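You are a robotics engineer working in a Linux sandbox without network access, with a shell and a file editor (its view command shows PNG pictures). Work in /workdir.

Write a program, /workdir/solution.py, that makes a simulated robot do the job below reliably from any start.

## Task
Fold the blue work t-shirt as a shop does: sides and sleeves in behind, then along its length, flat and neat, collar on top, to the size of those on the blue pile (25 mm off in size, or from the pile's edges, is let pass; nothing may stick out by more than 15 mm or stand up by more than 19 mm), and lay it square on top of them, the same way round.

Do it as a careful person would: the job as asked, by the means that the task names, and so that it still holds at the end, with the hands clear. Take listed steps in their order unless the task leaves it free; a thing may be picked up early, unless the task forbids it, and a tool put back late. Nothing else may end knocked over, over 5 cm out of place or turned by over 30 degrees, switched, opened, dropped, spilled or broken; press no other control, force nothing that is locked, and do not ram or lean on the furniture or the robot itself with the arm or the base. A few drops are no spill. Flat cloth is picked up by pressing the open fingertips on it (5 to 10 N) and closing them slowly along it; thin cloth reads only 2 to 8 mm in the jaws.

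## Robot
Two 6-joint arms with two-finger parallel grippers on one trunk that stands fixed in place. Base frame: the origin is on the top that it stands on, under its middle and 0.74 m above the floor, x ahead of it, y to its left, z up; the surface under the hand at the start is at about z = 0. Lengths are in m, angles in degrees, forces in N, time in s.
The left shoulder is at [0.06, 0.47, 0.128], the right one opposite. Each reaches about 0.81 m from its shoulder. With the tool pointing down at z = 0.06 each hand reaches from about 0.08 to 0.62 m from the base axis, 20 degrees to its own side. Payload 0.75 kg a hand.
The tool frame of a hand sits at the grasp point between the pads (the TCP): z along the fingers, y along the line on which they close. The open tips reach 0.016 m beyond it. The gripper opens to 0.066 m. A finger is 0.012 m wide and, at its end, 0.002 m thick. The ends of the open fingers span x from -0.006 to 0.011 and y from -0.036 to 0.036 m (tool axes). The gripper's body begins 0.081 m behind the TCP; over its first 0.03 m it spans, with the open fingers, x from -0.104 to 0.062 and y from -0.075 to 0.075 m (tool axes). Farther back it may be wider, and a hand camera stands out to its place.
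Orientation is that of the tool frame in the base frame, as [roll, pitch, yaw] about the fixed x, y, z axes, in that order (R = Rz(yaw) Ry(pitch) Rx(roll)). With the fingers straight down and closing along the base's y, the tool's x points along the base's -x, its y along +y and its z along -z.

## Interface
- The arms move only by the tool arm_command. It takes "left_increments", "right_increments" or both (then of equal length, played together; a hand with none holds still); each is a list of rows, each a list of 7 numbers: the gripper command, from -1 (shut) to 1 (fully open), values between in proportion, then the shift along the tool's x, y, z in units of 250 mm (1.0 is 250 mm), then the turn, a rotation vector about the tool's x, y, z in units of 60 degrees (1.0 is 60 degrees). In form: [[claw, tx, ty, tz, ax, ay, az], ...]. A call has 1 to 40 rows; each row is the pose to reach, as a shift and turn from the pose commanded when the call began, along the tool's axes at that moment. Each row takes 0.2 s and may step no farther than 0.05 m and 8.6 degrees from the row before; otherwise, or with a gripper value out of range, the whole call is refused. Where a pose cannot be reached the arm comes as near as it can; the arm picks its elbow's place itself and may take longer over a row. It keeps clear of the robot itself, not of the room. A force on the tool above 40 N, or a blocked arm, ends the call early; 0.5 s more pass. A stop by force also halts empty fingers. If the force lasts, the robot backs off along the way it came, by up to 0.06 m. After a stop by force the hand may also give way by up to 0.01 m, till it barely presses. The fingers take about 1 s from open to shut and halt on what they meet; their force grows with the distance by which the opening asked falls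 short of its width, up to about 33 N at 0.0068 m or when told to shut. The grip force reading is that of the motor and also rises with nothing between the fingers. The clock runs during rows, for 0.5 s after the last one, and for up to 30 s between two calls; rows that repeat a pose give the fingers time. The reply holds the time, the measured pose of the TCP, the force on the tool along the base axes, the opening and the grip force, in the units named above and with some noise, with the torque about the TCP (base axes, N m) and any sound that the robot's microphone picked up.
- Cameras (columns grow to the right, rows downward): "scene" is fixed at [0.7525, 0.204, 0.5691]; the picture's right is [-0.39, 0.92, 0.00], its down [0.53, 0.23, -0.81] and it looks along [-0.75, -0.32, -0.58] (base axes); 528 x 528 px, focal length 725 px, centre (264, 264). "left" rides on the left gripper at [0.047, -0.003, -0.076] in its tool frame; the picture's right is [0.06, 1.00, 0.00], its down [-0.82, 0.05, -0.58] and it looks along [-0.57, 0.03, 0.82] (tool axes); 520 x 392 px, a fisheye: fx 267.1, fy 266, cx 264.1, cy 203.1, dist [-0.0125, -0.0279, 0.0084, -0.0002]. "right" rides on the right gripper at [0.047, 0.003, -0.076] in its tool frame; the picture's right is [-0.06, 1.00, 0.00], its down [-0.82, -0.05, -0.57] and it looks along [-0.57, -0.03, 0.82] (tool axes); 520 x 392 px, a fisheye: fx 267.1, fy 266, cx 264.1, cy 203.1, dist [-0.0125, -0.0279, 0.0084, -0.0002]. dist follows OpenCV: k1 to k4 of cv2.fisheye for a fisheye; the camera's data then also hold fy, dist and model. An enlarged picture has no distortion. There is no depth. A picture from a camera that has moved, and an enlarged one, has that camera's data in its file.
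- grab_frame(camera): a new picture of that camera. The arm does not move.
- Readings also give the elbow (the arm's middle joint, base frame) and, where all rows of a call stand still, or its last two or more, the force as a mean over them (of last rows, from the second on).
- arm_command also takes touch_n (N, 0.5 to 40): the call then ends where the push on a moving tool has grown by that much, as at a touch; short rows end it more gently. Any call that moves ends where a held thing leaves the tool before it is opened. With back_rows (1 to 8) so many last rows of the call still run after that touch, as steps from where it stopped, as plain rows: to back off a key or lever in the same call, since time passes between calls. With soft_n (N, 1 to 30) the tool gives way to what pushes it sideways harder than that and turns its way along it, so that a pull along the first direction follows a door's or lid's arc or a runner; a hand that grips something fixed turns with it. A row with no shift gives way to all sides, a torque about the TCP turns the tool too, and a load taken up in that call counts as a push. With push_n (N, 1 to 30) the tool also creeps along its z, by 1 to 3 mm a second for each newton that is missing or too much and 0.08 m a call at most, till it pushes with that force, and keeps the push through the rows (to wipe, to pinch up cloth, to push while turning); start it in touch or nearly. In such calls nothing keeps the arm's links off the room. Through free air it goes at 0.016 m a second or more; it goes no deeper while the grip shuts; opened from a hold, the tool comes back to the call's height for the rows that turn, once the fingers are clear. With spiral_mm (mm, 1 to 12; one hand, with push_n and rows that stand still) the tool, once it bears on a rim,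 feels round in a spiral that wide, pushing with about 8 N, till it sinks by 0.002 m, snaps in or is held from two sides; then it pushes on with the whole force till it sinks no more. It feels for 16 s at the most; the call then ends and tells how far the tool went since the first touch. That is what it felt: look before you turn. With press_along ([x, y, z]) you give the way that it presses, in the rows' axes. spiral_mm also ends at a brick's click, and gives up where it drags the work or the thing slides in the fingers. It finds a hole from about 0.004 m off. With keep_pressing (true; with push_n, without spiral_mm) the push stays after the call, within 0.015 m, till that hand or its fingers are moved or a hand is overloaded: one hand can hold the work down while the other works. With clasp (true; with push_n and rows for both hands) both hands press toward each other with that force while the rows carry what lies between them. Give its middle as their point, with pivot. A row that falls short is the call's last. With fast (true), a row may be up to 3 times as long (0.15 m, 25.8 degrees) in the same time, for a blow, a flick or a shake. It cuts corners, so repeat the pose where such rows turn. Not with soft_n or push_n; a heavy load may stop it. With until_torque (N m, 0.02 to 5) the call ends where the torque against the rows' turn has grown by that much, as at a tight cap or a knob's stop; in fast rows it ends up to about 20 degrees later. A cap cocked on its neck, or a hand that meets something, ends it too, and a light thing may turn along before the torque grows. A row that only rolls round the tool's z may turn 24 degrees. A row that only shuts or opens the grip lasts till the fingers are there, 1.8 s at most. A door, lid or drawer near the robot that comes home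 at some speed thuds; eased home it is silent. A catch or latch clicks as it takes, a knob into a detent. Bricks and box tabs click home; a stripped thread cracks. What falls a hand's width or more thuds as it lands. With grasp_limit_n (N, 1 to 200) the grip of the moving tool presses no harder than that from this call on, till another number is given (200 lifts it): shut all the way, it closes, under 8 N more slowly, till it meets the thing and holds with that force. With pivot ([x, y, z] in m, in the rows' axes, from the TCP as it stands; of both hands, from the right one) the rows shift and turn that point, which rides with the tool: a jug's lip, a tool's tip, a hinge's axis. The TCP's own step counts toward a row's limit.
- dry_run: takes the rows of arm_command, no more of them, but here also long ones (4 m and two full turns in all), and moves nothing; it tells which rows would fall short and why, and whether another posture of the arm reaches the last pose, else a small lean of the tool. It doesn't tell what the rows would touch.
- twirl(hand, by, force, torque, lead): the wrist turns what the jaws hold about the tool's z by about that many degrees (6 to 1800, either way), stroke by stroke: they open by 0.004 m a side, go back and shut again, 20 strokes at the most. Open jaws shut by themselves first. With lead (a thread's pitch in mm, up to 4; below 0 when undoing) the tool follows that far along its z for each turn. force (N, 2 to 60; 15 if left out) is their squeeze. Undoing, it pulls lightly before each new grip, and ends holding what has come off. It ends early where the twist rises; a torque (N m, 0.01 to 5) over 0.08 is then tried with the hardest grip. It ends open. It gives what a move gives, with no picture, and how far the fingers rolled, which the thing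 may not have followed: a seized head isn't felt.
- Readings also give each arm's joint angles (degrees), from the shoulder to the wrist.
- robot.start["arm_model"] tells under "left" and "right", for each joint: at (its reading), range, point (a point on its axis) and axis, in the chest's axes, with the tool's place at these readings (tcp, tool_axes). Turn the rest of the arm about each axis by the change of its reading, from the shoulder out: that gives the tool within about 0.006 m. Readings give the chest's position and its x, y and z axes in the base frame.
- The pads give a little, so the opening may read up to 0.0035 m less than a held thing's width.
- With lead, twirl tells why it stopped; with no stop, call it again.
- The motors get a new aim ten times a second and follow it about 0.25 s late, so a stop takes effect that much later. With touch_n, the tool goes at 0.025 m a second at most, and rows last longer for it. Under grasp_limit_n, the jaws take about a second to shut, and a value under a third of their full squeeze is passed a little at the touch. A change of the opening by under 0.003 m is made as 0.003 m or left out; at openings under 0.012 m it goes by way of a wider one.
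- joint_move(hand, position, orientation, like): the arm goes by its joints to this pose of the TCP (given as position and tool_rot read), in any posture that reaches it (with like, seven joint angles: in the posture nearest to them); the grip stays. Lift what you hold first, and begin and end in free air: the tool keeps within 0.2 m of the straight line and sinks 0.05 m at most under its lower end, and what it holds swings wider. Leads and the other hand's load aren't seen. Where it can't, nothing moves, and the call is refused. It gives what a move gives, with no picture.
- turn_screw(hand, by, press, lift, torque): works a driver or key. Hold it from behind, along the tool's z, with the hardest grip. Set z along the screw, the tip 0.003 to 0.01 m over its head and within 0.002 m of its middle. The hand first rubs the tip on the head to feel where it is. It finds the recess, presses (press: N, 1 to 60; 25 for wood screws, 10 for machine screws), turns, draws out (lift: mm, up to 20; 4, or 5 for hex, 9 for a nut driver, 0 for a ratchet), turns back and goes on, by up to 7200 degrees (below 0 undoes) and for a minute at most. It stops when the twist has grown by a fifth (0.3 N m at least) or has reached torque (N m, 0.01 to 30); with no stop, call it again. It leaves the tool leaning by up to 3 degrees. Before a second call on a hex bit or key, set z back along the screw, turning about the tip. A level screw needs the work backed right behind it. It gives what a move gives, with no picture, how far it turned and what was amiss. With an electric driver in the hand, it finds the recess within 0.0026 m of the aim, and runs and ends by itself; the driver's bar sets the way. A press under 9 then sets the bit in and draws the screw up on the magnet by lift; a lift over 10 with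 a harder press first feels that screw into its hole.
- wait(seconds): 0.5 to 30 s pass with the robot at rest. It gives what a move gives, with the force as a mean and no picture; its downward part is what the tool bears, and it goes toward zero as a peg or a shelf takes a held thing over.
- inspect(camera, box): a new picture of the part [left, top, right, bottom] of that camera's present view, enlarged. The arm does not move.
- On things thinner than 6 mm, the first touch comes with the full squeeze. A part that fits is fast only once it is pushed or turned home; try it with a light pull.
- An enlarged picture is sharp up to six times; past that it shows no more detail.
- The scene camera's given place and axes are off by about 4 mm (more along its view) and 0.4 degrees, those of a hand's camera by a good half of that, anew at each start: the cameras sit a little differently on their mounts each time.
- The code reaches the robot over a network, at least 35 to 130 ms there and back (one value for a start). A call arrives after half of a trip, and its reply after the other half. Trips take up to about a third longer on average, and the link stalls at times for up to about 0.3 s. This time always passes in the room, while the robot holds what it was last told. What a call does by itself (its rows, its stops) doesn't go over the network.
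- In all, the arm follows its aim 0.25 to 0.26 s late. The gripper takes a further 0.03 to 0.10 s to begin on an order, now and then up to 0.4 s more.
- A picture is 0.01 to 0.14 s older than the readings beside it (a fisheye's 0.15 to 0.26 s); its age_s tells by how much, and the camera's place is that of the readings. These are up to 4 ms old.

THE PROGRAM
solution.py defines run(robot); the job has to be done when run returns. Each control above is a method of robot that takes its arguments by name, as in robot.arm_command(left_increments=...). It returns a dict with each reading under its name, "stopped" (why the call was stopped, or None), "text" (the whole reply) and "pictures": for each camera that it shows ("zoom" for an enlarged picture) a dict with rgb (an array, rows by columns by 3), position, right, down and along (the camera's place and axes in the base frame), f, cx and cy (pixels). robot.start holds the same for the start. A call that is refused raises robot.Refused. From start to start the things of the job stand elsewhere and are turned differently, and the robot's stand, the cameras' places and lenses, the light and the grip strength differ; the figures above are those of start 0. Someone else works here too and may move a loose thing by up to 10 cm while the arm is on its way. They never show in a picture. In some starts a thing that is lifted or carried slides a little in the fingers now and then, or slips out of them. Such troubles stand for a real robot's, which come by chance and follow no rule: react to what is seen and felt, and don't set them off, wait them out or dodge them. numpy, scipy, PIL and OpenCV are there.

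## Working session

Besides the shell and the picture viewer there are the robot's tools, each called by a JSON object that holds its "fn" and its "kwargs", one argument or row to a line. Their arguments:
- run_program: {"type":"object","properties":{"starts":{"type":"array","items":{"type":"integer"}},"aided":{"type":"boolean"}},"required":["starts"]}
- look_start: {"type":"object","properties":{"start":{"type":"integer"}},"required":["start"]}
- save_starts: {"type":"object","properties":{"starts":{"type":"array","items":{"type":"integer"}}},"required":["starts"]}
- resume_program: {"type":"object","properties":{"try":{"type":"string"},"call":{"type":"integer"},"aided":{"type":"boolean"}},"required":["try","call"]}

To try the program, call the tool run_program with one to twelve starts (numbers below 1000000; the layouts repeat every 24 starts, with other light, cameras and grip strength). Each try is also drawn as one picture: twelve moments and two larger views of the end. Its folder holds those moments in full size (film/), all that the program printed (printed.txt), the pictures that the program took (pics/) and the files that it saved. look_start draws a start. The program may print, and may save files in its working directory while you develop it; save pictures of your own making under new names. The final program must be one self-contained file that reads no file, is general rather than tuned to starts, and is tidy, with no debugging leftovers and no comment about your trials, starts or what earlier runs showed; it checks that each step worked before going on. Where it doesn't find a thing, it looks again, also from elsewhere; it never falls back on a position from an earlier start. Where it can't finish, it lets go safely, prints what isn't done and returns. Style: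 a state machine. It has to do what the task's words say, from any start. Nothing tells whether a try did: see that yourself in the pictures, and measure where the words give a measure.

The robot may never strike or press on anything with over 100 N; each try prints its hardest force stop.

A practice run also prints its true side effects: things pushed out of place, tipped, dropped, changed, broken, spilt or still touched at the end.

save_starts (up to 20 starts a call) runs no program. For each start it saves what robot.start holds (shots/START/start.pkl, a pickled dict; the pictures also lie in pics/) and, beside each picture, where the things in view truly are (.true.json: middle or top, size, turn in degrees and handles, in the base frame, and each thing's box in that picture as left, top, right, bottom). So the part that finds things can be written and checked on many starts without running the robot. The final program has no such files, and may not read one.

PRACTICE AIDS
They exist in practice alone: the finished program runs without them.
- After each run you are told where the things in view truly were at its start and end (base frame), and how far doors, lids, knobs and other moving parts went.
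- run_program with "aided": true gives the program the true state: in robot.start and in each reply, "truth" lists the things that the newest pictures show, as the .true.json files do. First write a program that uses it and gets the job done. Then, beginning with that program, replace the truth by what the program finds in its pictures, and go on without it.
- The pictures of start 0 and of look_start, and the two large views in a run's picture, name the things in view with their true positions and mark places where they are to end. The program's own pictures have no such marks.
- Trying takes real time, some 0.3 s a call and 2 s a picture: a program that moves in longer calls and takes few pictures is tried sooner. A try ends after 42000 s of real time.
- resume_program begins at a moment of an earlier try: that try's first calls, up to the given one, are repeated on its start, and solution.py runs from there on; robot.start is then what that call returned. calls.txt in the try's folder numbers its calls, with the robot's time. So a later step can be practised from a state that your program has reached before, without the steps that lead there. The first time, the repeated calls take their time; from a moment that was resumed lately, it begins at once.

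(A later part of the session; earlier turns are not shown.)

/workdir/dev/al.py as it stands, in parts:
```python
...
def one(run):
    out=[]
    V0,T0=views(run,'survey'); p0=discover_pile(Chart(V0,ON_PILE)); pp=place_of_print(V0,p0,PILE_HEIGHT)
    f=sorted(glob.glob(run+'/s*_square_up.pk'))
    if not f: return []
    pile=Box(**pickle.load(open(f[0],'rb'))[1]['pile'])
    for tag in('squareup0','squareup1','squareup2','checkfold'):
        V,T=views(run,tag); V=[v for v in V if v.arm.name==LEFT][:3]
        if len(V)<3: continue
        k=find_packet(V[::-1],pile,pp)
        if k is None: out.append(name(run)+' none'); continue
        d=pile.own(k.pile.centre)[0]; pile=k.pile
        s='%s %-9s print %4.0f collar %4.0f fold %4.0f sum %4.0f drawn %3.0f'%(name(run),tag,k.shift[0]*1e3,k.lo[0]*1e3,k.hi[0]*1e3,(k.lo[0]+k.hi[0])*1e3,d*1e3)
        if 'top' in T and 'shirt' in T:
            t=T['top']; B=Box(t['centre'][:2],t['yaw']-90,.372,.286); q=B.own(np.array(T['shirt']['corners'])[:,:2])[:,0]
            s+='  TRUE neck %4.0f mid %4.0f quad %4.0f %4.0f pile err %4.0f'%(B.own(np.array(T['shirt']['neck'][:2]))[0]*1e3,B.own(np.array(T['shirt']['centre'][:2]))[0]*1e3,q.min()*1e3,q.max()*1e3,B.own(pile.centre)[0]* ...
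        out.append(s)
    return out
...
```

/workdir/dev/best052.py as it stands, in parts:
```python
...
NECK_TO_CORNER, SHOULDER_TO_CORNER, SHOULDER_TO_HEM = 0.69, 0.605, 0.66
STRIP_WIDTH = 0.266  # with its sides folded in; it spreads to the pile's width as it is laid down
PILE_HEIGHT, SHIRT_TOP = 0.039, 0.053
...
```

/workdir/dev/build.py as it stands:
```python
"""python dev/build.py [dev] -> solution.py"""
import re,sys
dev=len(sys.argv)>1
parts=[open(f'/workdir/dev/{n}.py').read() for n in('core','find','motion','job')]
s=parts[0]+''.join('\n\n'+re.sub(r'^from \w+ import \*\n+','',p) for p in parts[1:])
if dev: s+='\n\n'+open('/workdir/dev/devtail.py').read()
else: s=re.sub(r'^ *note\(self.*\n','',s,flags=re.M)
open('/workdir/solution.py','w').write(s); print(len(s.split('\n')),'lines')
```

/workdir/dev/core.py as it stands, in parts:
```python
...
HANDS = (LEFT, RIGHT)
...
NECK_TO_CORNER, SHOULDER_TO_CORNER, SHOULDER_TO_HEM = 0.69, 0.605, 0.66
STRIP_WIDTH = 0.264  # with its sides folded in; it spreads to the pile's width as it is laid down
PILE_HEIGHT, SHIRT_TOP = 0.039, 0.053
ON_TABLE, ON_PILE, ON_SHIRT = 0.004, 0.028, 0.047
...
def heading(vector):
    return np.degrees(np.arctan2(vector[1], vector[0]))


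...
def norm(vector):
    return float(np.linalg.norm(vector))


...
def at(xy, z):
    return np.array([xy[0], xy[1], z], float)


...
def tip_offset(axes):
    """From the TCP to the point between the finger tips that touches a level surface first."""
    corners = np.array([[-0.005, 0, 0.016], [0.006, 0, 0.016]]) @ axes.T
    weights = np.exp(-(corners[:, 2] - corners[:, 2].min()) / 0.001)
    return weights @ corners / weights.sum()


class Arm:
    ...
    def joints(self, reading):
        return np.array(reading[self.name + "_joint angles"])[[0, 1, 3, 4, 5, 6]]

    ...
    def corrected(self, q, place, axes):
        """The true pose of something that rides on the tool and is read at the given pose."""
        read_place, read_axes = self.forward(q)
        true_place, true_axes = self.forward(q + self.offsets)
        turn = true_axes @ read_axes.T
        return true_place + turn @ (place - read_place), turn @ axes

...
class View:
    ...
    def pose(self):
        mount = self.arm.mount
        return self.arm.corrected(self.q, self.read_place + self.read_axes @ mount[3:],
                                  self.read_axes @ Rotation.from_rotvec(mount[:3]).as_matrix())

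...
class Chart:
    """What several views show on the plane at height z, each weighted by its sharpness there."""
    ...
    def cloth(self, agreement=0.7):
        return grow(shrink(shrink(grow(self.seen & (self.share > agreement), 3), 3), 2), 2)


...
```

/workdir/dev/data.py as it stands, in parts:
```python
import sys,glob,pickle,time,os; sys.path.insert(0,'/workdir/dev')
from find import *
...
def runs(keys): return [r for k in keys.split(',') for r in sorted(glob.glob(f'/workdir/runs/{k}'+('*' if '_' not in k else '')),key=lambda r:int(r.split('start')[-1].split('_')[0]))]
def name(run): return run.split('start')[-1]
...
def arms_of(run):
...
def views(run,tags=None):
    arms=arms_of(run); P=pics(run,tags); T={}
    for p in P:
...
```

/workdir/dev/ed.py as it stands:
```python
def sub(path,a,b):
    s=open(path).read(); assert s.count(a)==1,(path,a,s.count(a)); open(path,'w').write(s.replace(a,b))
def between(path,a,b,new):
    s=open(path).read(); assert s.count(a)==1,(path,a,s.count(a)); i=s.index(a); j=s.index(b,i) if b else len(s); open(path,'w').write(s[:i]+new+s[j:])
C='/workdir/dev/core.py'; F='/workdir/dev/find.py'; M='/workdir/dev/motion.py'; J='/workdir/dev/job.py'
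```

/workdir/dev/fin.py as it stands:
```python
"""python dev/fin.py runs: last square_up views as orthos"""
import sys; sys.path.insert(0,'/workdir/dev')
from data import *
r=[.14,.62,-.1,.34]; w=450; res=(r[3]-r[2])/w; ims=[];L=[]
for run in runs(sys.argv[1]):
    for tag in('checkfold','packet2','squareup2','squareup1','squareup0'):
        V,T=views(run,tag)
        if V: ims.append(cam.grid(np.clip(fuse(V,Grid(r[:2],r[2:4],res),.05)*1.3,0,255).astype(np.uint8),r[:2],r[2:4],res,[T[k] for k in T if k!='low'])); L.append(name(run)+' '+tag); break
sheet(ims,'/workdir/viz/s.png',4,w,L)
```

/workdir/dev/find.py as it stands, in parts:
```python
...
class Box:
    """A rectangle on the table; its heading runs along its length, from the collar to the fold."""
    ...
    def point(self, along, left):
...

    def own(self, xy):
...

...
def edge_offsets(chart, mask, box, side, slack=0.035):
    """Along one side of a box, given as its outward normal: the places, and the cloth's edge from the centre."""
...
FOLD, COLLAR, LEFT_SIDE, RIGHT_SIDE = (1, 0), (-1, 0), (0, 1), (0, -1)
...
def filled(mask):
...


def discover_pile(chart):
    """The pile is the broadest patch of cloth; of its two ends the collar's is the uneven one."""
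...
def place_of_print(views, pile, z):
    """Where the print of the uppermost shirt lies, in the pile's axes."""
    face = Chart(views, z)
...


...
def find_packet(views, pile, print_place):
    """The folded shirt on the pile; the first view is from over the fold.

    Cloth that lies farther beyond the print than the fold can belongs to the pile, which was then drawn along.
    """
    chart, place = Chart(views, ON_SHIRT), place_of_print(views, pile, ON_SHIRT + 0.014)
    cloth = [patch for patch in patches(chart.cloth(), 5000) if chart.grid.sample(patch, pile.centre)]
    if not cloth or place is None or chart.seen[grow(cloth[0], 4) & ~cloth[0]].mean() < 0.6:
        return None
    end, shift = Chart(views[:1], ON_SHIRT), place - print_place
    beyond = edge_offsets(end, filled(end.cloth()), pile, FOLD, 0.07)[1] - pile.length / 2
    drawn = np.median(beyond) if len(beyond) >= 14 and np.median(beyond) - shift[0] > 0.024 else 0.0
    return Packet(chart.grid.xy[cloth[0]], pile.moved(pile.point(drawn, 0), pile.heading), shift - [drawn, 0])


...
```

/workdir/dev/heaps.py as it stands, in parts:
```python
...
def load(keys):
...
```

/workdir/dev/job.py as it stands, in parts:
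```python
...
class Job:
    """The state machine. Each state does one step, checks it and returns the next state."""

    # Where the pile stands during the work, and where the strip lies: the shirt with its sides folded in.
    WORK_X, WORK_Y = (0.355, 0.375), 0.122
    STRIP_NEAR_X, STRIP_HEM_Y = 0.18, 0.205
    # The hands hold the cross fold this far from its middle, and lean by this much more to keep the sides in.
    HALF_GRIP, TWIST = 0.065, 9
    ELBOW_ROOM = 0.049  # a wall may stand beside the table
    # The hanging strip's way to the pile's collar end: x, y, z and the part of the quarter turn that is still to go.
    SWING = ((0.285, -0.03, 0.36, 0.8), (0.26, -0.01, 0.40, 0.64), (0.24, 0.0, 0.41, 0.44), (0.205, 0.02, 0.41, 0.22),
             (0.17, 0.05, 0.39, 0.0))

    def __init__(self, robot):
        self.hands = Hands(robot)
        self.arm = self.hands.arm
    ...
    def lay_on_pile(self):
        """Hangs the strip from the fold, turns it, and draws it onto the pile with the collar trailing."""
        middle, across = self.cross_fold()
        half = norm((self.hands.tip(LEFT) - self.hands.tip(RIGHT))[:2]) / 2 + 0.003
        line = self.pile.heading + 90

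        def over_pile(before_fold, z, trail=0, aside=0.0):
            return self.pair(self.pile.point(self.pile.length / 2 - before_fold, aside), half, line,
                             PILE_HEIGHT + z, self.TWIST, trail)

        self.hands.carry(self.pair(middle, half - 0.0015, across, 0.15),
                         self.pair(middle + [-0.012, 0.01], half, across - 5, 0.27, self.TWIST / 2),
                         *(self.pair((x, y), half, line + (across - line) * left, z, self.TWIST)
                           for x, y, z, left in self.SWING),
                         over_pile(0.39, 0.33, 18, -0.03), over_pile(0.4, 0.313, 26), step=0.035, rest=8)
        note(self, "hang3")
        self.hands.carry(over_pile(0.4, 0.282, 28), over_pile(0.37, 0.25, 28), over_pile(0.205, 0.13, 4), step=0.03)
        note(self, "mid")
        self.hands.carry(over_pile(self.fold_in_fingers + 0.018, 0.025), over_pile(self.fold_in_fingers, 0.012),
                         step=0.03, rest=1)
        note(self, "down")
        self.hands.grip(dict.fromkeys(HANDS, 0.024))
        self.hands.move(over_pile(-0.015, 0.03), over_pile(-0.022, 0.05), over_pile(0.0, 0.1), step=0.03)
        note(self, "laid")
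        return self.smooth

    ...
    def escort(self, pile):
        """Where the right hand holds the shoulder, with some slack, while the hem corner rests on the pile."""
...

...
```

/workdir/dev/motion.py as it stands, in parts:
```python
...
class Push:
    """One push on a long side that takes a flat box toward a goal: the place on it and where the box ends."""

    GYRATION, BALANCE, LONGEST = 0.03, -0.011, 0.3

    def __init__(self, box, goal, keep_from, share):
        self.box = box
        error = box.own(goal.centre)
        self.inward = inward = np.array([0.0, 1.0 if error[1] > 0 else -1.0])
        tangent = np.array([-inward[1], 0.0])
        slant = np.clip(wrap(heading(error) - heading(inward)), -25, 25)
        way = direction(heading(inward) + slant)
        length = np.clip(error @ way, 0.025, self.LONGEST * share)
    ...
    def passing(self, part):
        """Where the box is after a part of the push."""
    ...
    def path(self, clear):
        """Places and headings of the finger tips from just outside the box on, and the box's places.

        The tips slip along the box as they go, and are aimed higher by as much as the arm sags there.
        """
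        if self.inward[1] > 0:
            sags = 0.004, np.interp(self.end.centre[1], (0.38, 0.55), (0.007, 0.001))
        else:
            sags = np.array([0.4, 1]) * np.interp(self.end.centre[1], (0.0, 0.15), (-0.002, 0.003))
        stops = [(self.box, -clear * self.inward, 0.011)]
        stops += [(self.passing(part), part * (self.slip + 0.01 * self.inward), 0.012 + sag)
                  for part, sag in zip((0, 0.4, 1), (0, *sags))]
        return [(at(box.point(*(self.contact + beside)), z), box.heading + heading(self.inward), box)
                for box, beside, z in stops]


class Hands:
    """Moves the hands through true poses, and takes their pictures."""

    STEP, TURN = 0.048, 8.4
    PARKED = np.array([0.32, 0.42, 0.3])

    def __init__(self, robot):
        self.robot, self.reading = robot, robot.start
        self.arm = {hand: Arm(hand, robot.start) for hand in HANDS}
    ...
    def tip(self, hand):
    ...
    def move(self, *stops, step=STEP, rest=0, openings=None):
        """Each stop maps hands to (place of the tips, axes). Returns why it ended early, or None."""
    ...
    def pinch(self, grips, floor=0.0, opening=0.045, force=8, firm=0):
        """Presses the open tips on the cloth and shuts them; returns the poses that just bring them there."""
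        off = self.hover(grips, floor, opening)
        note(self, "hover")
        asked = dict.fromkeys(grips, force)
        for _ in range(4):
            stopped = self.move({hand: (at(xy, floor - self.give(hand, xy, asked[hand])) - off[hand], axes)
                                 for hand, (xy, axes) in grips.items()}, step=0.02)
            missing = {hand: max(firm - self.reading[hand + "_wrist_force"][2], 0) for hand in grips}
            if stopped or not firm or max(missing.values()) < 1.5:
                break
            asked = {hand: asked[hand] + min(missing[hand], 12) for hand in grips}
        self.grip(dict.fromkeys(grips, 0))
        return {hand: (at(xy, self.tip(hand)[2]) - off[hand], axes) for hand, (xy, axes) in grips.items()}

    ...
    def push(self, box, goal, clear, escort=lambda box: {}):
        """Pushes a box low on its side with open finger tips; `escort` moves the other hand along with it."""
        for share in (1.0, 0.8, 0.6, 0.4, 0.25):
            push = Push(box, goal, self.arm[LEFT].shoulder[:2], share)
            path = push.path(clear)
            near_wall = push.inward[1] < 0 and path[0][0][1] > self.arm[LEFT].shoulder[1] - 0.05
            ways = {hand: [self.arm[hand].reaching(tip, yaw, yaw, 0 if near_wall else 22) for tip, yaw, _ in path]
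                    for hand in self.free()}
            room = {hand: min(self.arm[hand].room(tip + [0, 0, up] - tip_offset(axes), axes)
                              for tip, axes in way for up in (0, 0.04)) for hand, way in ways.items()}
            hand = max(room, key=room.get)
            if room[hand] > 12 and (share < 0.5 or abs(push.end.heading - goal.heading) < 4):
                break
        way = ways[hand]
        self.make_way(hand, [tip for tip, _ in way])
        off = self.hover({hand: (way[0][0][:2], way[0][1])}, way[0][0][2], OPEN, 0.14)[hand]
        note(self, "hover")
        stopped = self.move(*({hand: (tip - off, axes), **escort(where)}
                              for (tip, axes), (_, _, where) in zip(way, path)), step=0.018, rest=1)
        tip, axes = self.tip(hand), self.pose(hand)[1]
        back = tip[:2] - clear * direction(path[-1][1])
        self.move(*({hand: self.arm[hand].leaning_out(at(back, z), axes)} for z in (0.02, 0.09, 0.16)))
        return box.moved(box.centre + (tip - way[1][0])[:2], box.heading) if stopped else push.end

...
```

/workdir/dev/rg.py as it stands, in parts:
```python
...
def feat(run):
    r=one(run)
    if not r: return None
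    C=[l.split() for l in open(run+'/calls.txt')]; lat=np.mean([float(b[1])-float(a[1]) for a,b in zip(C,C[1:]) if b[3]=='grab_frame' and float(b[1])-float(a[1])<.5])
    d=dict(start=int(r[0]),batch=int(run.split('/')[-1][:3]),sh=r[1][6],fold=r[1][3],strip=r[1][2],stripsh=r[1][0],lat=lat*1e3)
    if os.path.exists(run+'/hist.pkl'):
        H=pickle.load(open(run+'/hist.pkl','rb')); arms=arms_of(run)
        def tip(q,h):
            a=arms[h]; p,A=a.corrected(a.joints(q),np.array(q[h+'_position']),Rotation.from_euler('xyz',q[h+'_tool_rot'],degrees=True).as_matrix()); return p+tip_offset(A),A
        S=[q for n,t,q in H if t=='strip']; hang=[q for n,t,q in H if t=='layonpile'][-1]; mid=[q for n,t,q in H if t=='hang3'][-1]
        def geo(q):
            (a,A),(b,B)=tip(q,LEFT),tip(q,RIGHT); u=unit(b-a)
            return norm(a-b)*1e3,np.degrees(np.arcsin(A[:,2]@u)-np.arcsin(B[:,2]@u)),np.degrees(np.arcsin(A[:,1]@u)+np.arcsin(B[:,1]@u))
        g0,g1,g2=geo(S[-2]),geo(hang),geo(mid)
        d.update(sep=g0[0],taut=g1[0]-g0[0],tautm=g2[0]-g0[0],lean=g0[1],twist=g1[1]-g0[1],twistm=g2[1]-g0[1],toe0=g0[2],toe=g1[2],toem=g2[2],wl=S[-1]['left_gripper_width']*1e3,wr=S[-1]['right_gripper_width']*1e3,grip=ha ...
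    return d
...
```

```bash
cd /workdir && python - <<'E'
import sys; sys.path.insert(0,'dev')
from ed import *
sub(M,"    GYRATION, BALANCE, LONGEST = 0.03, -0.011, 0.3\n","    GYRATION, BALANCE = 0.03, -0.011\n    LONGEST, LEG, HEIGHT = 0.3, 0.06, 0.009\n")
between(M,"        The tips slip along the box as they go, and","class Hands",'''        The tips slip along the box as they go.
        """
        legs = int(np.ceil(norm(self.end.centre - self.box.centre) / self.LEG))
        stops = [(self.box, -clear * self.inward)]
        stops += [(self.passing(part), part * (self.slip + 0.01 * self.inward)) for part in np.linspace(0, 1, legs + 1)]
        return [(at(box.point(*(self.contact + beside)), self.HEIGHT), box.heading + heading(self.inward), box)
                for box, beside in stops]


''')
between(M,"        stopped = self.move(*({hand: (tip - off, axes), **escort(where)}","        tip, axes = self.tip(hand), self.pose(hand)[1]\n        back",'''        for (tip, axes), (_, _, where) in zip(way, path):
            stopped = self.move({hand: (tip - off, axes), **escort(where)}, step=0.018)
            if stopped:
                break
            off[2] += np.clip(self.tip(hand)[2] - tip[2], -0.005, 0.004)  # keeps the tips below the lowest shirt's top
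''')
sub(J,"step=0.035, rest=8)","step=0.035, rest=3)")
sub(J,"HALF_GRIP, TWIST = 0.065, 9","HALF_GRIP, TWIST = 0.065, 11")
sub(C,"STRIP_WIDTH = 0.264","STRIP_WIDTH = 0.266")
E
cat > dev/dr.py <<'E'
import sys,re; sys.path.insert(0,'/workdir/dev')
from data import *
from multiprocessing import Pool
def one(run):
    f=sorted(glob.glob(run+'/s*_square_up.pk'))
    if not f: return ''
    V0,T0=views(run,'survey'); p0=discover_pile(Chart(V0,ON_PILE)); pp=place_of_print(V0,p0,PILE_HEIGHT)
    pile=Box(**pickle.load(open(f[0],'rb'))[1]['pile']); V,T=views(run,'squareup0'); V=V[:3][::-1]
    sh=place_of_print(V,pile,ON_SHIRT+.014)-pp; e=Chart(V[:1],ON_SHIRT); b=edge_offsets(e,filled(e.cloth()),pile,FOLD,.07)[1]-pile.length/2
    t=T['top']; B=Box(t['centre'][:2],t['yaw']-90,.372,.286)
    return '%s beyond %3.0f print %3.0f diff %3.0f | pile err %3.0f mid %3.0f len %.0f pp %.0f'%(name(run),np.median(b)*1e3,sh[0]*1e3,(np.median(b)-sh[0])*1e3,B.own(pile.centre)[0]*1e3,B.own(np.array(T['shirt']['centre'][:2]))[0]*1e3,pile.length*1e3,pp[0]*1e3)
with Pool(8) as p: print('\n'.join(p.map(one,runs(sys.argv[1]))))
E
python dev/dr.py 044,051,053
```

```text
728 beyond   7 print  -9 diff  15 | pile err   5 mid  12 len 348 pp 36
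729 beyond  19 print   3 diff  17 | pile err  -0 mid  20 len 352 pp 40
730 beyond   9 print   3 diff   6 | pile err   9 mid  17 len 352 pp 36
731 beyond   5 print   2 diff   2 | pile err  -2 mid  13 len 348 pp 36
732 beyond   6 print -10 diff  16 | pile err   0 mid  12 len 356 pp 39
733 beyond   2 print -10 diff  11 | pile err   4 mid   7 len 343 pp 35
734 beyond  32 print  -8 diff  40 | pile err -29 mid -27 len 346 pp 35
735 beyond   6 print   2 diff   3 | pile err   2 mid  13 len 348 pp 36
736 beyond   6 print -13 diff  18 | pile err   2 mid   9 len 352 pp 37
737 beyond   6 print   3 diff   2 | pile err   1 mid  14 len 344 pp 35
738 beyond   7 print   3 diff   3 | pile err   2 mid  15 len 351 pp 36
739 beyond   5 print  -1 diff   5 | pile err   3 mid  12 len 348 pp 36
740 beyond   8 print  -7 diff  16 | pile err   7 mid  13 len 354 pp 39
741 beyond  10 print  -9 diff  18 | pile err   3 mid  14 len 362 pp 40
742 beyond   9 print  24 diff -14 | pile err  -6 mid  14 len 355 pp 39

744 beyond   7 print  -4 diff  11 | pile err  -1 mid  13 len 351 pp 36
745 beyond   4 print  -4 diff   8 | pile err  -1 mid  13 len 355 pp 39
746 beyond   8 print  -1 diff   8 | pile err   7 mid  17 len 349 pp 37
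747 beyond   2 print  -3 diff   5 | pile err   3 mid   7 len 347 pp 38
748 beyond   9 print  -9 diff  18 | pile err  -6 mid   8 len 357 pp 40
749 beyond  10 print  -4 diff  14 | pile err   7 mid  18 len 359 pp 40
750 beyond   9 print   5 diff   5 | pile err   7 mid  22 len 346 pp 37
751 beyond   9 print  -2 diff  11 | pile err   7 mid  18 len 346 pp 35
768 beyond   5 print  -9 diff  14 | pile err  -0 mid   7 len 349 pp 35
769 beyond   8 print   5 diff   3 | pile err   1 mid  19 len 354 pp 39
770 beyond   1 print -14 diff  14 | pile err   7 mid   5 len 350 pp 37
771 beyond   1 print -13 diff  13 | pile err   7 mid   8 len 346 pp 36
772 beyond   9 print -15 diff  24 | pile err  -1 mid  11 len 357 pp 41
773 beyond   9 print -20 diff  29 | pile err   7 mid  11 len 360 pp 40
774 beyond   7 print   7 diff  -0 | pile err   8 mid  20 len 346 pp 36
775 beyond   4 print  -1 diff   5 | pile err   8 mid  15 len 344 pp 35
776 beyond   4 print   4 diff   1 | pile err   3 mid  14 len 346 pp 36
777 beyond  13 print  -9 diff  23 | pile err  -6 mid   9 len 356 pp 42
778 beyond   7 print  -9 diff  16 | pile err   8 mid  11 len 353 pp 37
779 beyond   7 print   7 diff   1 | pile err  -1 mid  18 len 347 pp 36
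```

```bash
cd /workdir && grep -n "LEG\|TWIST =\|rest=3" dev/*.py | grep -v "old\|best" | head; python - <<'E'
import sys; sys.path.insert(0,'dev')
from ed import *
sub(F,"""    drawn = np.median(beyond) if len(beyond) >= 14 and np.median(beyond) - shift[0] > 0.024 else 0.0
""","""    drawn = np.median(beyond) if len(beyond) >= 14 and np.median(beyond) > max(shift[0] + 0.026, 0.02) else 0.0
""")
E
python dev/build.py dev && timeout 560 python dev/fake2.py 7 4 23 2>&1 | tail -12 | cut -c1-200; sed -n '/    def push/,/def stroke/p' dev/motion.py
```

```text
dev/job.py:101:    HALF_GRIP, TWIST = 0.065, 11
dev/job.py:313:                         over_pile(0.39, 0.33, 18, -0.03), over_pile(0.4, 0.313, 26), step=0.035, rest=3)
dev/motion.py:14:    LONGEST, LEG, HEIGHT = 0.3, 0.06, 0.009
dev/motion.py:46:        legs = int(np.ceil(norm(self.end.centre - self.box.centre) / self.LEG))
1569 lines
The shirt measures 347 x 278 mm; its edges lie up to 15 mm and its print 0 mm from the pile's.
Done.
== 7 time 282.2 calls 136 looks 52 pushes 3
The shirt measures 358 x 285 mm; its edges lie up to 30 mm and its print 0 mm from the pile's.
Not done: getting the shirt square on the pile
== 4 time 281.8 calls 141 looks 51 pushes 4
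The shirt measures 346 x 278 mm; its edges lie up to 22 mm and its print 0 mm from the pile's.
Done.
== 23 time 294.8 calls 141 looks 55 pushes 3
    def push(self, box, goal, clear, escort=lambda box: {}):
        """Pushes a box low on its side with open finger tips; `escort` moves the other hand along with it."""
        for share in (1.0, 0.8, 0.6, 0.4, 0.25):
            push = Push(box, goal, self.arm[LEFT].shoulder[:2], share)
            path = push.path(clear)
            near_wall = push.inward[1] < 0 and path[0][0][1] > self.arm[LEFT].shoulder[1] - 0.05
            ways = {hand: [self.arm[hand].reaching(tip, yaw, yaw, 0 if near_wall else 22) for tip, yaw, _ in path]
                    for hand in self.free()}
            room = {hand: min(self.arm[hand].room(tip + [0, 0, up] - tip_offset(axes), axes)
                              for tip, axes in way for up in (0, 0.04)) for hand, way in ways.items()}
            hand = max(room, key=room.get)
            if room[hand] > 12 and (share < 0.5 or abs(push.end.heading - goal.heading) < 4):
                break
        way = ways[hand]
        self.make_way(hand, [tip for tip, _ in way])
        off = self.hover({hand: (way[0][0][:2], way[0][1])}, way[0][0][2], OPEN, 0.14)[hand]
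        note(self, "hover")
        for (tip, axes), (_, _, where) in zip(way, path):
            stopped = self.move({hand: (tip - off, axes), **escort(where)}, step=0.018)
            if stopped:
                break
            off[2] += np.clip(self.tip(hand)[2] - tip[2], -0.005, 0.004)  # keeps the tips below the lowest shirt's top
        tip, axes = self.tip(hand), self.pose(hand)[1]
        back = tip[:2] - clear * direction(path[-1][1])
        self.move(*({hand: self.arm[hand].leaning_out(at(back, z), axes)} for z in (0.02, 0.09, 0.16)))
        return box.moved(box.centre + (tip - way[1][0])[:2], box.heading) if stopped else push.end

    def stroke(self, strokes, floor, force):
```

{"fn": "run_program", "kwargs": {
  "starts": [780,782,784,789,790,791,793,796,797,799,801,803],
  "aided": true
}}

```text
start 780: the program ran to its end; ended at 341 s after 204 calls; force stops 0; side effects: none; picture: runs/054_start780/film.png
truly, at the start (base frame, m): blue work t-shirt middle [0.326, 0.031, 0.021], its own corners (two of the hem, then the upper outer ends) [[0.489, 0.267, 0.012], [0.465, 0.104, 0.002], [0.309, -0.157, 0.008], [0.324, 0.105, 0.035]], the middle of its top edge [0.344, -0.169, 0.002], 23% lying open; folded blue work t-shirt middle [0.388, 0.527, 0.029], turned 87.0 degrees; folded blue work t-shirt middle [0.372, 0.528, 0.009], turned 84.0 degrees
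truly, at the end (base frame, m): blue work t-shirt middle [0.398, 0.514, 0.05], its own corners (two of the hem, then the upper outer ends) [[0.257, 0.445, 0.045], [0.259, 0.544, 0.045], [0.288, 0.537, 0.049], [0.313, 0.539, 0.057]], the middle of its top edge [0.219, 0.523, 0.041], 29% lying open; folded blue work t-shirt middle [0.39, 0.514, 0.029], turned 88.0 degrees; folded blue work t-shirt middle [0.373, 0.509, 0.009], turned 88.0 degrees
The shirt measures 371 x 311 mm; its edges lie up to 13 mm and its print 15 mm from the pile's.
Done.

start 782: the program ran to its end; ended at 319 s after 206 calls; force stops 0; side effects: none; picture: runs/054_start782/film.png
truly, at the start (base frame, m): blue work t-shirt middle [0.347, -0.236, 0.021], its own corners (two of the hem, then the upper outer ends) [[0.593, -0.089, 0.012], [0.504, -0.227, 0.002], [0.254, -0.4, 0.008], [0.376, -0.168, 0.035]], the middle of its top edge [0.282, -0.426, 0.002], 23% lying open; folded blue work t-shirt middle [0.319, 0.23, 0.029], turned 85.0 degrees; folded blue work t-shirt middle [0.302, 0.233, 0.009], turned 82.0 degrees
truly, at the end (base frame, m): blue work t-shirt middle [0.345, 0.253, 0.051], its own corners (two of the hem, then the upper outer ends) [[0.206, 0.165, 0.043], [0.204, 0.267, 0.048], [0.261, 0.221, 0.049], [0.261, 0.266, 0.059]], the middle of its top edge [0.169, 0.232, 0.041], 28% lying open; folded blue work t-shirt middle [0.328, 0.244, 0.029], turned 97.0 degrees; folded blue work t-shirt middle [0.32, 0.238, 0.009], turned 97.0 degrees
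The shirt measures 372 x 300 mm; its edges lie up to 12 mm and its print 7 mm from the pile's.
Done.

start 784: the program ran to its end; ended at 362 s after 226 calls; force stops 0; side effects: none; picture: runs/054_start784/film.png
truly, at the start (base frame, m): blue work t-shirt middle [0.35, -0.02, 0.021], its own corners (two of the hem, then the upper outer ends) [[0.584, 0.145, 0.012], [0.505, 0.001, 0.002], [0.269, -0.191, 0.008], [0.373, 0.051, 0.035]], the middle of its top edge [0.298, -0.214, 0.002], 23% lying open
truly, at the end (base frame, m): blue work t-shirt middle [0.386, 0.496, 0.051], its own corners (two of the hem, then the upper outer ends) [[0.235, 0.412, 0.045], [0.228, 0.524, 0.045], [0.298, 0.511, 0.047], [0.303, 0.495, 0.055]], the middle of its top edge [0.218, 0.486, 0.041], 27% lying open; folded blue work t-shirt middle [0.375, 0.493, 0.029], turned 93.0 degrees; folded blue work t-shirt middle [0.361, 0.477, 0.009], turned 94.0 degrees
The shirt measures 362 x 294 mm; its edges lie up to 7 mm and its print 9 mm from the pile's.
Done.

start 789: the program ran to its end; ended at 348 s after 208 calls; force stops 0; side effects: none; picture: runs/054_start789/film.png
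truly, at the start (base frame, m): blue work t-shirt middle [0.374, 0.018, 0.021], its own corners (two of the hem, then the upper outer ends) [[0.578, 0.22, 0.012], [0.524, 0.065, 0.002], [0.323, -0.164, 0.008], [0.386, 0.091, 0.035]], the middle of its top edge [0.356, -0.182, 0.002], 23% lying open
truly, at the end (base frame, m): blue work t-shirt middle [0.401, 0.562, 0.05], its own corners (two of the hem, then the upper outer ends) [[0.271, 0.508, 0.057], [0.257, 0.598, 0.044], [0.31, 0.554, 0.051], [0.317, 0.584, 0.058]], the middle of its top edge [0.223, 0.572, 0.041], 28% lying open; folded blue work t-shirt middle [0.386, 0.56, 0.029], turned 87.0 degrees; folded blue work t-shirt middle [0.37, 0.56, 0.009], turned 87.0 degrees
The shirt measures 369 x 292 mm; its edges lie up to 8 mm and its print 9 mm from the pile's.
Done.

start 790: the program ran to its end; ended at 341 s after 205 calls; force stops 0; side effects: none; picture: runs/054_start790/film.png
truly, at the start (base frame, m): blue work t-shirt middle [0.408, -0.001, 0.021], its own corners (two of the hem, then the upper outer ends) [[0.596, 0.216, 0.012], [0.554, 0.057, 0.002], [0.372, -0.186, 0.008], [0.414, 0.073, 0.035]], the middle of its top edge [0.406, -0.202, 0.002], 23% lying open; worktop oil bottle middle [0.545, -0.825, 0.052], turned 90.0 degrees
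truly, at the end (base frame, m): blue work t-shirt middle [0.38, 0.518, 0.05], its own corners (two of the hem, then the upper outer ends) [[0.234, 0.46, 0.047], [0.234, 0.573, 0.049], [0.291, 0.535, 0.046], [0.288, 0.486, 0.044]], the middle of its top edge [0.204, 0.513, 0.041], 29% lying open; folded blue work t-shirt middle [0.367, 0.518, 0.029], turned 92.0 degrees; folded blue work t-shirt middle [0.35, 0.509, 0.009], turned 91.0 degrees
The shirt measures 367 x 301 mm; its edges lie up to 10 mm and its print 4 mm from the pile's.
Done.

start 791: the program ran to its end; ended at 327 s after 202 calls; force stops 0; side effects: none; picture: runs/054_start791/film.png
truly, at the start (base frame, m): blue work t-shirt middle [0.361, -0.145, 0.021], its own corners (two of the hem, then the upper outer ends) [[0.605, 0.006, 0.012], [0.517, -0.133, 0.002], [0.27, -0.31, 0.008], [0.389, -0.076, 0.035]], the middle of its top edge [0.298, -0.335, 0.002], 23% lying open; folded blue work t-shirt middle [0.329, 0.21, 0.029], turned 81.0 degrees; folded blue work t-shirt middle [0.313, 0.21, 0.009], turned 79.0 degrees
truly, at the end (base frame, m): blue work t-shirt middle [0.369, 0.216, 0.05], its own corners (two of the hem, then the upper outer ends) [[0.229, 0.145, 0.048], [0.208, 0.238, 0.05], [0.282, 0.212, 0.045], [0.293, 0.198, 0.058]], the middle of its top edge [0.201, 0.201, 0.041], 27% lying open; folded blue work t-shirt middle [0.345, 0.227, 0.029], turned 93.0 degrees; folded blue work t-shirt middle [0.33, 0.223, 0.009], turned 90.0 degrees
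The shirt measures 383 x 294 mm; its edges lie up to 15 mm and its print 15 mm from the pile's.
Done.

start 793: the program ran to its end; ended at 352 s after 212 calls; force stops 0; side effects: none; picture: runs/054_start793/film.png
truly, at the start (base frame, m): blue work t-shirt middle [0.394, -0.159, 0.021], its own corners (two of the hem, then the upper outer ends) [[0.595, 0.046, 0.012], [0.543, -0.11, 0.002], [0.345, -0.341, 0.008], [0.405, -0.085, 0.035]], the middle of its top edge [0.379, -0.359, 0.002], 23% lying open
truly, at the end (base frame, m): blue work t-shirt middle [0.39, 0.456, 0.05], its own corners (two of the hem, then the upper outer ends) [[0.247, 0.389, 0.047], [0.245, 0.494, 0.046], [0.299, 0.444, 0.044], [0.311, 0.492, 0.052]], the middle of its top edge [0.209, 0.456, 0.041], 28% lying open; folded blue work t-shirt middle [0.384, 0.455, 0.029], turned 90.0 degrees; folded blue work t-shirt middle [0.364, 0.443, 0.009], turned 90.0 degrees
The shirt measures 373 x 288 mm; its edges lie up to 3 mm and its print 11 mm from the pile's.
Done.

start 796: the program ran to its end; ended at 321 s after 196 calls; force stops 0; side effects: none; picture: runs/054_start796/film.png
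truly, at the start (base frame, m): blue work t-shirt middle [0.377, 0.007, 0.021], its own corners (two of the hem, then the upper outer ends) [[0.539, 0.243, 0.012], [0.516, 0.081, 0.002], [0.361, -0.181, 0.008], [0.374, 0.081, 0.035]], the middle of its top edge [0.396, -0.193, 0.002], 23% lying open
truly, at the end (base frame, m): blue work t-shirt middle [0.401, 0.547, 0.049], its own corners (two of the hem, then the upper outer ends) [[0.261, 0.478, 0.044], [0.267, 0.596, 0.046], [0.3, 0.534, 0.044], [0.314, 0.561, 0.055]], the middle of its top edge [0.223, 0.553, 0.041], 29% lying open; folded blue work t-shirt middle [0.385, 0.543, 0.029], turned 86.0 degrees; folded blue work t-shirt middle [0.367, 0.54, 0.009], turned 86.0 degrees
The shirt measures 375 x 310 mm; its edges lie up to 6 mm and its print 8 mm from the pile's.
Done.

start 797: the program ran to its end; ended at 394 s after 246 calls; force stops 0; side effects: none; picture: runs/054_start797/film.png
truly, at the start (base frame, m): blue work t-shirt middle [0.324, -0.014, 0.021], its own corners (two of the hem, then the upper outer ends) [[0.427, 0.254, 0.012], [0.442, 0.091, 0.002], [0.353, -0.2, 0.008], [0.305, 0.058, 0.035]], the middle of its top edge [0.39, -0.203, 0.002], 23% lying open; folded blue work t-shirt middle [0.376, 0.601, 0.029], turned 97.0 degrees; folded blue work t-shirt middle [0.361, 0.587, 0.009], turned 94.0 degrees
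truly, at the end (base frame, m): blue work t-shirt middle [0.399, 0.624, 0.051], its own corners (two of the hem, then the upper outer ends) [[0.275, 0.568, 0.046], [0.267, 0.634, 0.05], [0.289, 0.633, 0.053], [0.309, 0.632, 0.066]], the middle of its top edge [0.219, 0.606, 0.041], 28% lying open; folded blue work t-shirt middle [0.375, 0.626, 0.029], turned 89.0 degrees; folded blue work t-shirt middle [0.359, 0.603, 0.009], turned 91.0 degrees
The shirt measures 396 x 290 mm; its edges lie up to 21 mm and its print 2 mm from the pile's.
Done.

start 799: the program ran to its end; ended at 352 s after 209 calls; force stops 0; side effects: none; picture: runs/054_start799/film.png
truly, at the start (base frame, m): blue work t-shirt middle [0.324, -0.201, 0.021], its own corners (two of the hem, then the upper outer ends) [[0.496, 0.028, 0.012], [0.466, -0.133, 0.002], [0.3, -0.389, 0.008], [0.325, -0.127, 0.035]], the middle of its top edge [0.335, -0.402, 0.002], 23% lying open; folded blue work t-shirt middle [0.292, 0.234, 0.029], turned 81.0 degrees; folded blue work t-shirt middle [0.276, 0.234, 0.009], turned 79.0 degrees
truly, at the end (base frame, m): blue work t-shirt middle [0.31, 0.218, 0.051], its own corners (two of the hem, then the upper outer ends) [[0.168, 0.109, 0.044], [0.148, 0.229, 0.046], [0.221, 0.218, 0.047], [0.226, 0.203, 0.054]], the middle of its top edge [0.14, 0.204, 0.041], 27% lying open; folded blue work t-shirt middle [0.302, 0.216, 0.029], turned 98.0 degrees; folded blue work t-shirt middle [0.303, 0.179, 0.009], turned 96.0 degrees
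The shirt measures 357 x 288 mm; its edges lie up to 8 mm and its print 16 mm from the pile's.
Done.

start 801: the program ran to its end; ended at 440 s after 275 calls; force stops 0; side effects: none; picture: runs/054_start801/film.png
truly, at the start (base frame, m): blue work t-shirt middle [0.347, 0.067, 0.021], its own corners (two of the hem, then the upper outer ends) [[0.515, 0.299, 0.012], [0.488, 0.137, 0.002], [0.326, -0.121, 0.008], [0.347, 0.141, 0.035]], the middle of its top edge [0.361, -0.133, 0.002], 23% lying open; folded blue work t-shirt middle [0.376, 0.541, 0.029], turned 92.0 degrees; folded blue work t-shirt middle [0.36, 0.535, 0.009], turned 90.0 degrees
truly, at the end (base frame, m): blue work t-shirt middle [0.397, 0.534, 0.05], its own corners (two of the hem, then the upper outer ends) [[0.259, 0.442, 0.048], [0.241, 0.553, 0.046], [0.296, 0.542, 0.047], [0.312, 0.559, 0.058]], the middle of its top edge [0.221, 0.533, 0.041], 28% lying open; folded blue work t-shirt middle [0.401, 0.527, 0.029], turned 94.0 degrees; folded blue work t-shirt middle [0.363, 0.507, 0.009], turned 95.0 degrees
The shirt measures 376 x 294 mm; its edges lie up to 15 mm and its print 23 mm from the pile's.
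Done.

start 803: the program ran to its end; ended at 303 s after 178 calls; force stops 0; side effects: none; picture: runs/054_start803/film.png
truly, at the start (base frame, m): blue work t-shirt middle [0.317, -0.177, 0.021], its own corners (two of the hem, then the upper outer ends) [[0.507, 0.038, 0.012], [0.463, -0.121, 0.002], [0.277, -0.361, 0.008], [0.324, -0.103, 0.035]], the middle of its top edge [0.311, -0.377, 0.002], 23% lying open; folded blue work t-shirt middle [0.368, 0.313, 0.029], turned 71.0 degrees; folded blue work t-shirt middle [0.354, 0.304, 0.009], turned 69.0 degrees
truly, at the end (base frame, m): blue work t-shirt middle [0.399, 0.313, 0.05], its own corners (two of the hem, then the upper outer ends) [[0.235, 0.265, 0.044], [0.258, 0.369, 0.047], [0.314, 0.311, 0.044], [0.331, 0.359, 0.054]], the middle of its top edge [0.233, 0.354, 0.041], 27% lying open; folded blue work t-shirt middle [0.384, 0.312, 0.029], turned 80.0 degrees; folded blue work t-shirt middle [0.362, 0.318, 0.009], turned 81.0 degrees
The shirt measures 375 x 298 mm; its edges lie up to 11 mm and its print 13 mm from the pile's.
Done.
```

```bash
cd /workdir; cat > dev/pz2.py <<'E'
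"""tip heights over the legs of pushes vs slab shear"""
import sys,re; sys.path.insert(0,'/workdir/dev')
from data import *
for run in runs(sys.argv[1]):
    H=pickle.load(open(run+'/hist.pkl','rb')); arms=arms_of(run)
    def tip(q,h):
        a=arms[h]; p,A=a.corrected(a.joints(q),np.array(q[h+'_position']),Rotation.from_euler('xyz',q[h+'_tool_rot'],degrees=True).as_matrix()); return p+tip_offset(A),A
    S=[]
    for f in sorted(glob.glob(run+'/p*.pkl')):
        p=pickle.load(open(f,'rb')); T={('top' if t['centre'][2]>.02 else 'low'):t for t in p['truth'] or [] if 'folded' in t['name']}
        if len(T)==2: S.append((p['n'],'(%d,%d,%d)'%(*(np.subtract(T['top']['centre'],T['low']['centre'])[:2]*1e3).round(),T['top']['yaw']-T['low']['yaw'])))
    print(name(run),'L%d'%(int(name(run))%24))
    G=[]
    for n,t,q in H:
        if t not in('push','advancepile'): continue
        for h in HANDS:
            p,A=tip(q,h)
            if p[2]<.027:
                if not G or n-G[-1][-1][0]>1: G.append([])
                G[-1].append((n,h,p,q[h+'_wrist_force'],np.degrees(np.arccos(-A[2,2]))))
    for g in G:
        bef=[s for k,s in S if k<g[0][0]][-1:]; aft=[s for k,s in S if k>g[-1][0]][:1]
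        print('  %3d %s (%.2f,%.2f)>(%.2f,%.2f) t%.0f>%.0f'%(g[0][0],g[0][1][0].upper(),*g[0][2][:2],*g[-1][2][:2],g[0][4],g[-1][4]),'z/F',*['%.0f/%.0f'%(x[2][2]*1e3,x[3][2]) for x in g],' ',*bef,'>',*aft)
E
python dev/pz2.py 054; python dev/wd.py 054 2>/dev/null; for r in runs/054*; do echo -n "${r: -3} "; grep -E 'REL final' $r/log.txt | sed 's/.*N (/N (/'; done
```

```text
780 L12
   44 L (0.38,0.70)>(0.34,0.37) t1>1 z/F 9/3 2/-0 8/-1 10/-2 10/-1 10/-5 11/0   (16,-1,3) > (16,-7,1)
   57 L (0.38,0.39)>(0.37,0.27) t22>22 z/F 8/3 7/3 7/2 9/2   (16,-7,1) > (16,-6,1)
  180 R (0.37,-0.08)>(0.36,0.15) t22>49 z/F 8/4 5/1 7/0 8/1 13/4   (16,-6,1) > (16,8,0)
  191 L (0.37,0.10)>(0.36,0.36) t22>20 z/F 8/3 2/1 2/-4 11/-2 15/5 17/12 17/19   (16,8,0) > (17,5,0)
782 L14
   32 L (0.11,0.17)>(0.18,0.17) t22>22 z/F 7/3 6/2 7/2   (17,-3,3) > (15,8,3)
   62 L (0.40,0.40)>(0.39,0.27) t22>22 z/F 7/2 7/1 8/5 11/7   (15,8,3) > (13,-3,2)
  179 R (0.44,-0.06)>(0.39,0.09) t21>41 z/F 8/4 5/1 8/1 12/4   (13,-3,2) > (11,8,2)
  189 L (0.39,0.43)>(0.39,0.37) t0>1 z/F 10/3 5/-1 7/-0   (11,8,2) > (11,2,2)
  199 R (0.39,0.03)>(0.36,0.10) t21>31 z/F 4/2 8/2 9/1   (11,2,2) > (8,6,0)
784 L16
   44 L (0.35,0.67)>(0.40,0.35) t0>0 z/F 8/3 2/-3 8/-3 9/-3 12/0 9/-1 8/0   (14,15,3) > (17,-7,2)
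   59 L (0.43,0.38)>(0.39,0.26) t22>21 z/F 8/3 7/3 2/-2 7/-3   (17,-7,2) > (16,-8,2)
  193 R (0.41,-0.08)>(0.42,0.09) t22>49 z/F 9/3 4/2 7/1 12/4   (16,-8,2) > (15,12,1)
  204 R (0.37,0.04)>(0.38,0.16) t21>50 z/F 8/3 4/2 12/3 13/7   (15,12,1) > (14,13,-1)
  214 L (0.39,0.13)>(0.37,0.35) t22>21 z/F 8/4 1/-1 4/-2 11/-1 15/5 18/15   (14,13,-1) > (14,16,-1)
789 L21
   44 L (0.43,0.73)>(0.38,0.40) t1>1 z/F 6/4 5/3 6/-1 10/-2 11/-2 11/0 11/2   (14,15,2) > (12,-6,2)
   57 L (0.36,0.42)>(0.36,0.27) t0>0 z/F 9/4 6/0 10/3 10/3 10/5   (12,-6,2) > (12,-7,2)
  184 R (0.33,-0.07)>(0.34,0.16) t22>45 z/F 10/3 4/1 7/0 8/0 13/4   (14,-7,1) > (17,1,0)
  195 L (0.37,0.11)>(0.37,0.41) t22>22 z/F 9/3 5/3 5/-0 8/-2 11/-2 11/-2 10/-2   (17,1,0) > (16,0,0)
790 L22
   42 L (0.33,0.71)>(0.35,0.38) t1>1 z/F 9/4 4/1 9/-2 11/-2 10/0 10/1 10/-0   (17,4,3) > (17,-10,2)
   55 L (0.36,0.40)>(0.35,0.27) t22>22 z/F 10/4 8/3 6/3 9/2   (17,-10,2) > (17,-8,2)
  181 R (0.36,-0.08)>(0.36,0.15) t21>49 z/F 8/3 4/-0 7/0 7/1 13/6   (17,-8,2) > (16,10,0)
  192 L (0.38,0.10)>(0.36,0.37) t22>20 z/F 9/4 2/2 3/-3 10/-2 15/2 17/12 17/24   (16,10,0) > (17,9,1)
791 L23
   32 L (0.11,0.19)>(0.18,0.18) t22>22 z/F 10/4 8/10 9/3   (16,0,2) > (16,-1,3)
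   60 L (0.36,0.38)>(0.32,0.27) t22>22 z/F 10/3 9/4 8/6 8/6   (16,-1,3) > (16,3,4)
  186 R (0.45,-0.07)>(0.40,0.07) t21>33 z/F 9/4 3/0 5/-0 15/6   (16,3,4) > (14,12,3)
  195 R (0.31,-0.00)>(0.26,0.07) t21>21 z/F 7/4 4/0 7/1   (14,12,3) > (15,4,3)
793 L1
   53 L (0.36,0.62)>(0.35,0.29) t0>1 z/F 8/4 3/-2 10/-2 9/-1 10/-2 10/0 9/-1 8/-0   (17,2,3) > (19,-8,2)
   67 L (0.35,0.32)>(0.34,0.26) t22>22 z/F 10/3 4/1 8/1   (19,-8,2) > (17,-6,1)
  190 R (0.35,-0.08)>(0.36,0.15) t21>49 z/F 8/3 7/0 5/2 7/0 13/4   (20,-7,0) > (20,15,0)
  201 L (0.36,0.10)>(0.36,0.30) t22>21 z/F 8/4 0/-1 8/-2 12/2 14/7   (20,15,0) > (20,12,0)
796 L4
   44 L (0.39,0.74)>(0.37,0.42) t0>1 z/F 9/4 2/-0 7/-1 10/-1 11/-2 10/-2 10/2   (14,12,3) > (14,-7,1)
   57 L (0.39,0.44)>(0.38,0.28) t0>1 z/F 8/4 7/2 9/5 9/3 9/5   (14,-7,1) > (14,-6,1)
  172 R (0.34,-0.07)>(0.35,0.16) t22>49 z/F 9/3 4/1 9/0 7/1 13/3   (15,-6,1) > (17,4,0)
  183 L (0.40,0.12)>(0.37,0.40) t22>20 z/F 9/3 4/1 7/-4 14/-2 17/8 18/14 18/26   (17,4,0) > (18,3,0)
797 L5
   44 L (0.39,0.78)>(0.38,0.45) t1>1 z/F 9/3 1/-0 7/-2 11/-2 9/-3 10/-3 10/-1   (15,14,3) > (14,-9,1)
   57 L (0.40,0.48)>(0.37,0.27) t0>1 z/F 10/4 7/3 7/3 9/0 9/2   (14,-9,1) > (14,-8,2)
  213 R (0.35,-0.07)>(0.36,0.15) t21>49 z/F 7/4 4/1 6/1 7/0 15/5   (14,-8,2) > (16,12,-1)
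  224 L (0.38,0.09)>(0.34,0.42) t23>20 z/F 8/3 1/1 2/-3 9/-2 16/2 20/14 22/28   (16,12,-1) > (19,17,-1)
  237 L (0.44,0.37)>(0.43,0.46) t22>22 z/F 8/3 2/1 6/-3   (19,17,-1) > (16,23,-2)
799 L7
   32 L (0.08,0.20)>(0.17,0.18) t22>22 z/F 9/3 9/8 10/16   (16,0,2) > (16,-1,2)
   51 L (0.37,0.41)>(0.36,0.27) t22>21 z/F 8/3 7/3 8/4 10/3 11/10   (16,-1,2) > (15,-5,2)
  169 R (0.47,-0.07)>(0.39,0.12) t21>50 z/F 8/3 4/1 9/3 14/6 15/7   (15,-5,2) > (0,52,4)
  180 L (0.38,0.45)>(0.38,0.38) t0>1 z/F 7/3 6/3 8/0   (0,52,4) > (0,40,2)
  191 R (0.39,0.04)>(0.36,0.11) t21>35 z/F 8/3 8/5 13/7   (0,40,2) > (0,39,2)
  200 L (0.33,0.46)>(0.32,0.38) t0>1 z/F 9/3 6/0 6/-4   (0,39,2) > (-1,37,2)
801 L9
   68 L (0.35,0.72)>(0.37,0.39) t0>1 z/F 7/4 1/-3 8/-4 10/-2 9/-2 9/-2 13/2   (16,6,2) > (17,-8,1)
   81 L (0.39,0.41)>(0.37,0.27) t22>22 z/F 9/4 7/3 7/3 9/3 13/9   (17,-8,1) > (16,-5,1)
  242 R (0.43,-0.07)>(0.42,0.09) t22>49 z/F 9/4 5/1 6/0 8/1 13/3   (41,-5,0) > (37,17,0)
  253 L (0.40,0.06)>(0.39,0.17) t23>22 z/F 2/0 5/-3 13/-1 16/3   (37,17,0) > (37,18,0)
  263 L (0.37,0.14)>(0.38,0.38) t22>21 z/F 9/4 1/-0 6/-2 12/-1 15/9 17/19   (37,18,0) > (38,20,-1)
803 L11
   42 L (0.32,0.50)>(0.27,0.26) t0>1 z/F 8/4 5/-1 9/-3 9/-1 9/1 9/2   (14,9,2) > (20,2,2)
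  168 R (0.33,-0.07)>(0.30,0.17) t22>39 z/F 8/4 4/1 7/0 9/0 7/1 14/5   (22,2,1) > (22,-6,-1)
        strip sh mid fold | laid fold . . shoulder len | final
  780 L12  252 252 256 | 265 273 288 310 374 | 267 274 290 310 373
  782 L14  268 260 266 | 258 266 284 303 371 | 260 265 284 301 373
  784 L16  260 256 260 | 269 264 284 292 364 | 272 263 287 297 362
  789 L21  258 258 264 | 262 266 275 292 374 | 259 267 275 292 373
  790 L22  264 262 264 | 275 282 295 299 369 | 275 282 294 302 368
  791 L23  258 254 262 | 261 272 283 295 385 | 262 271 281 295 387
  793  L1  258 254 260 | 262 268 277 288 374 | 264 267 276 288 374
  796  L4  262 258 256 | 263 271 296 305 384 | 266 273 296 305 385
  797  L5  254 254 262 | 267 271 284 296 393 | 267 273 285 286 389
  799  L7  246 252 254 | 253 261 271 287 361 | 255 263 273 289 361
  801  L9  256 252 250 | 261 267 283 298 378 | 264 257 284 298 376
  803 L11  254 258 260 | 259 263 281 299 376 | 257 265 281 299 377
 mean      258 256 260 | 263 269 283 297 375 | 264 268 284 297 375
   sd        6   3   4 |   5   5   7   7   9 |   6   6   7   7   8
780 N (-171,0) M (7,-1) own (-131,-74) (-132,23) (-103,17) (-78,20) quad (169,-124) (166,126) (-165,148) (-141,-156) top 0.072
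782 N (-158,6) M (18,8) own (-129,-64) (-120,37) (-68,-14) (-63,29) quad (187,-113) (176,128) (-144,154) (-126,-142) top 0.076
784 N (-158,1) M (9,0) own (-145,-73) (-145,39) (-76,21) (-72,5) quad (162,-129) (166,132) (-146,148) (-140,-133) top 0.068
789 N (-163,2) M (15,2) own (-112,-58) (-132,30) (-76,-11) (-70,19) quad (175,-124) (171,132) (-146,149) (-142,-142) top 0.07
790 N (-163,-1) M (12,-1) own (-134,-54) (-132,58) (-75,18) (-79,-30) quad (172,-135) (171,133) (-152,143) (-136,-154) top 0.07
791 N (-144,-19) M (24,-13) own (-119,-76) (-134,17) (-63,-11) (-52,-26) quad (192,-127) (167,125) (-150,112) (-115,-160) top 0.069
793 N (-175,1) M (4,0) own (-137,-66) (-139,38) (-85,-12) (-72,35) quad (155,-132) (155,128) (-174,124) (-156,-142) top 0.067
796 N (-163,-2) M (14,3) own (-121,-73) (-121,44) (-85,-15) (-73,11) quad (183,-121) (174,133) (-153,162) (-133,-143) top 0.071
797 N (-156,-23) M (22,-4) own (-101,-59) (-108,4) (-87,3) (-67,3) quad (195,-115) (161,138) (-169,116) (-119,-150) top 0.076
799 N (-158,13) M (10,2) own (-146,-84) (-148,37) (-78,15) (-75,0) quad (165,-117) (169,119) (-146,141) (-133,-147) top 0.074
801 N (-178,19) M (-3,7) own (-148,-74) (-158,37) (-104,22) (-86,38) quad (155,-113) (161,128) (-167,149) (-158,-135) top 0.07
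803 N (-155,14) M (14,3) own (-138,-72) (-133,34) (-68,-13) (-60,36) quad (178,-115) (162,130) (-154,147) (-125,-140) top 0.069
```

```bash
cd /workdir && python dev/fin.py 054
```

```text
(no output)
```

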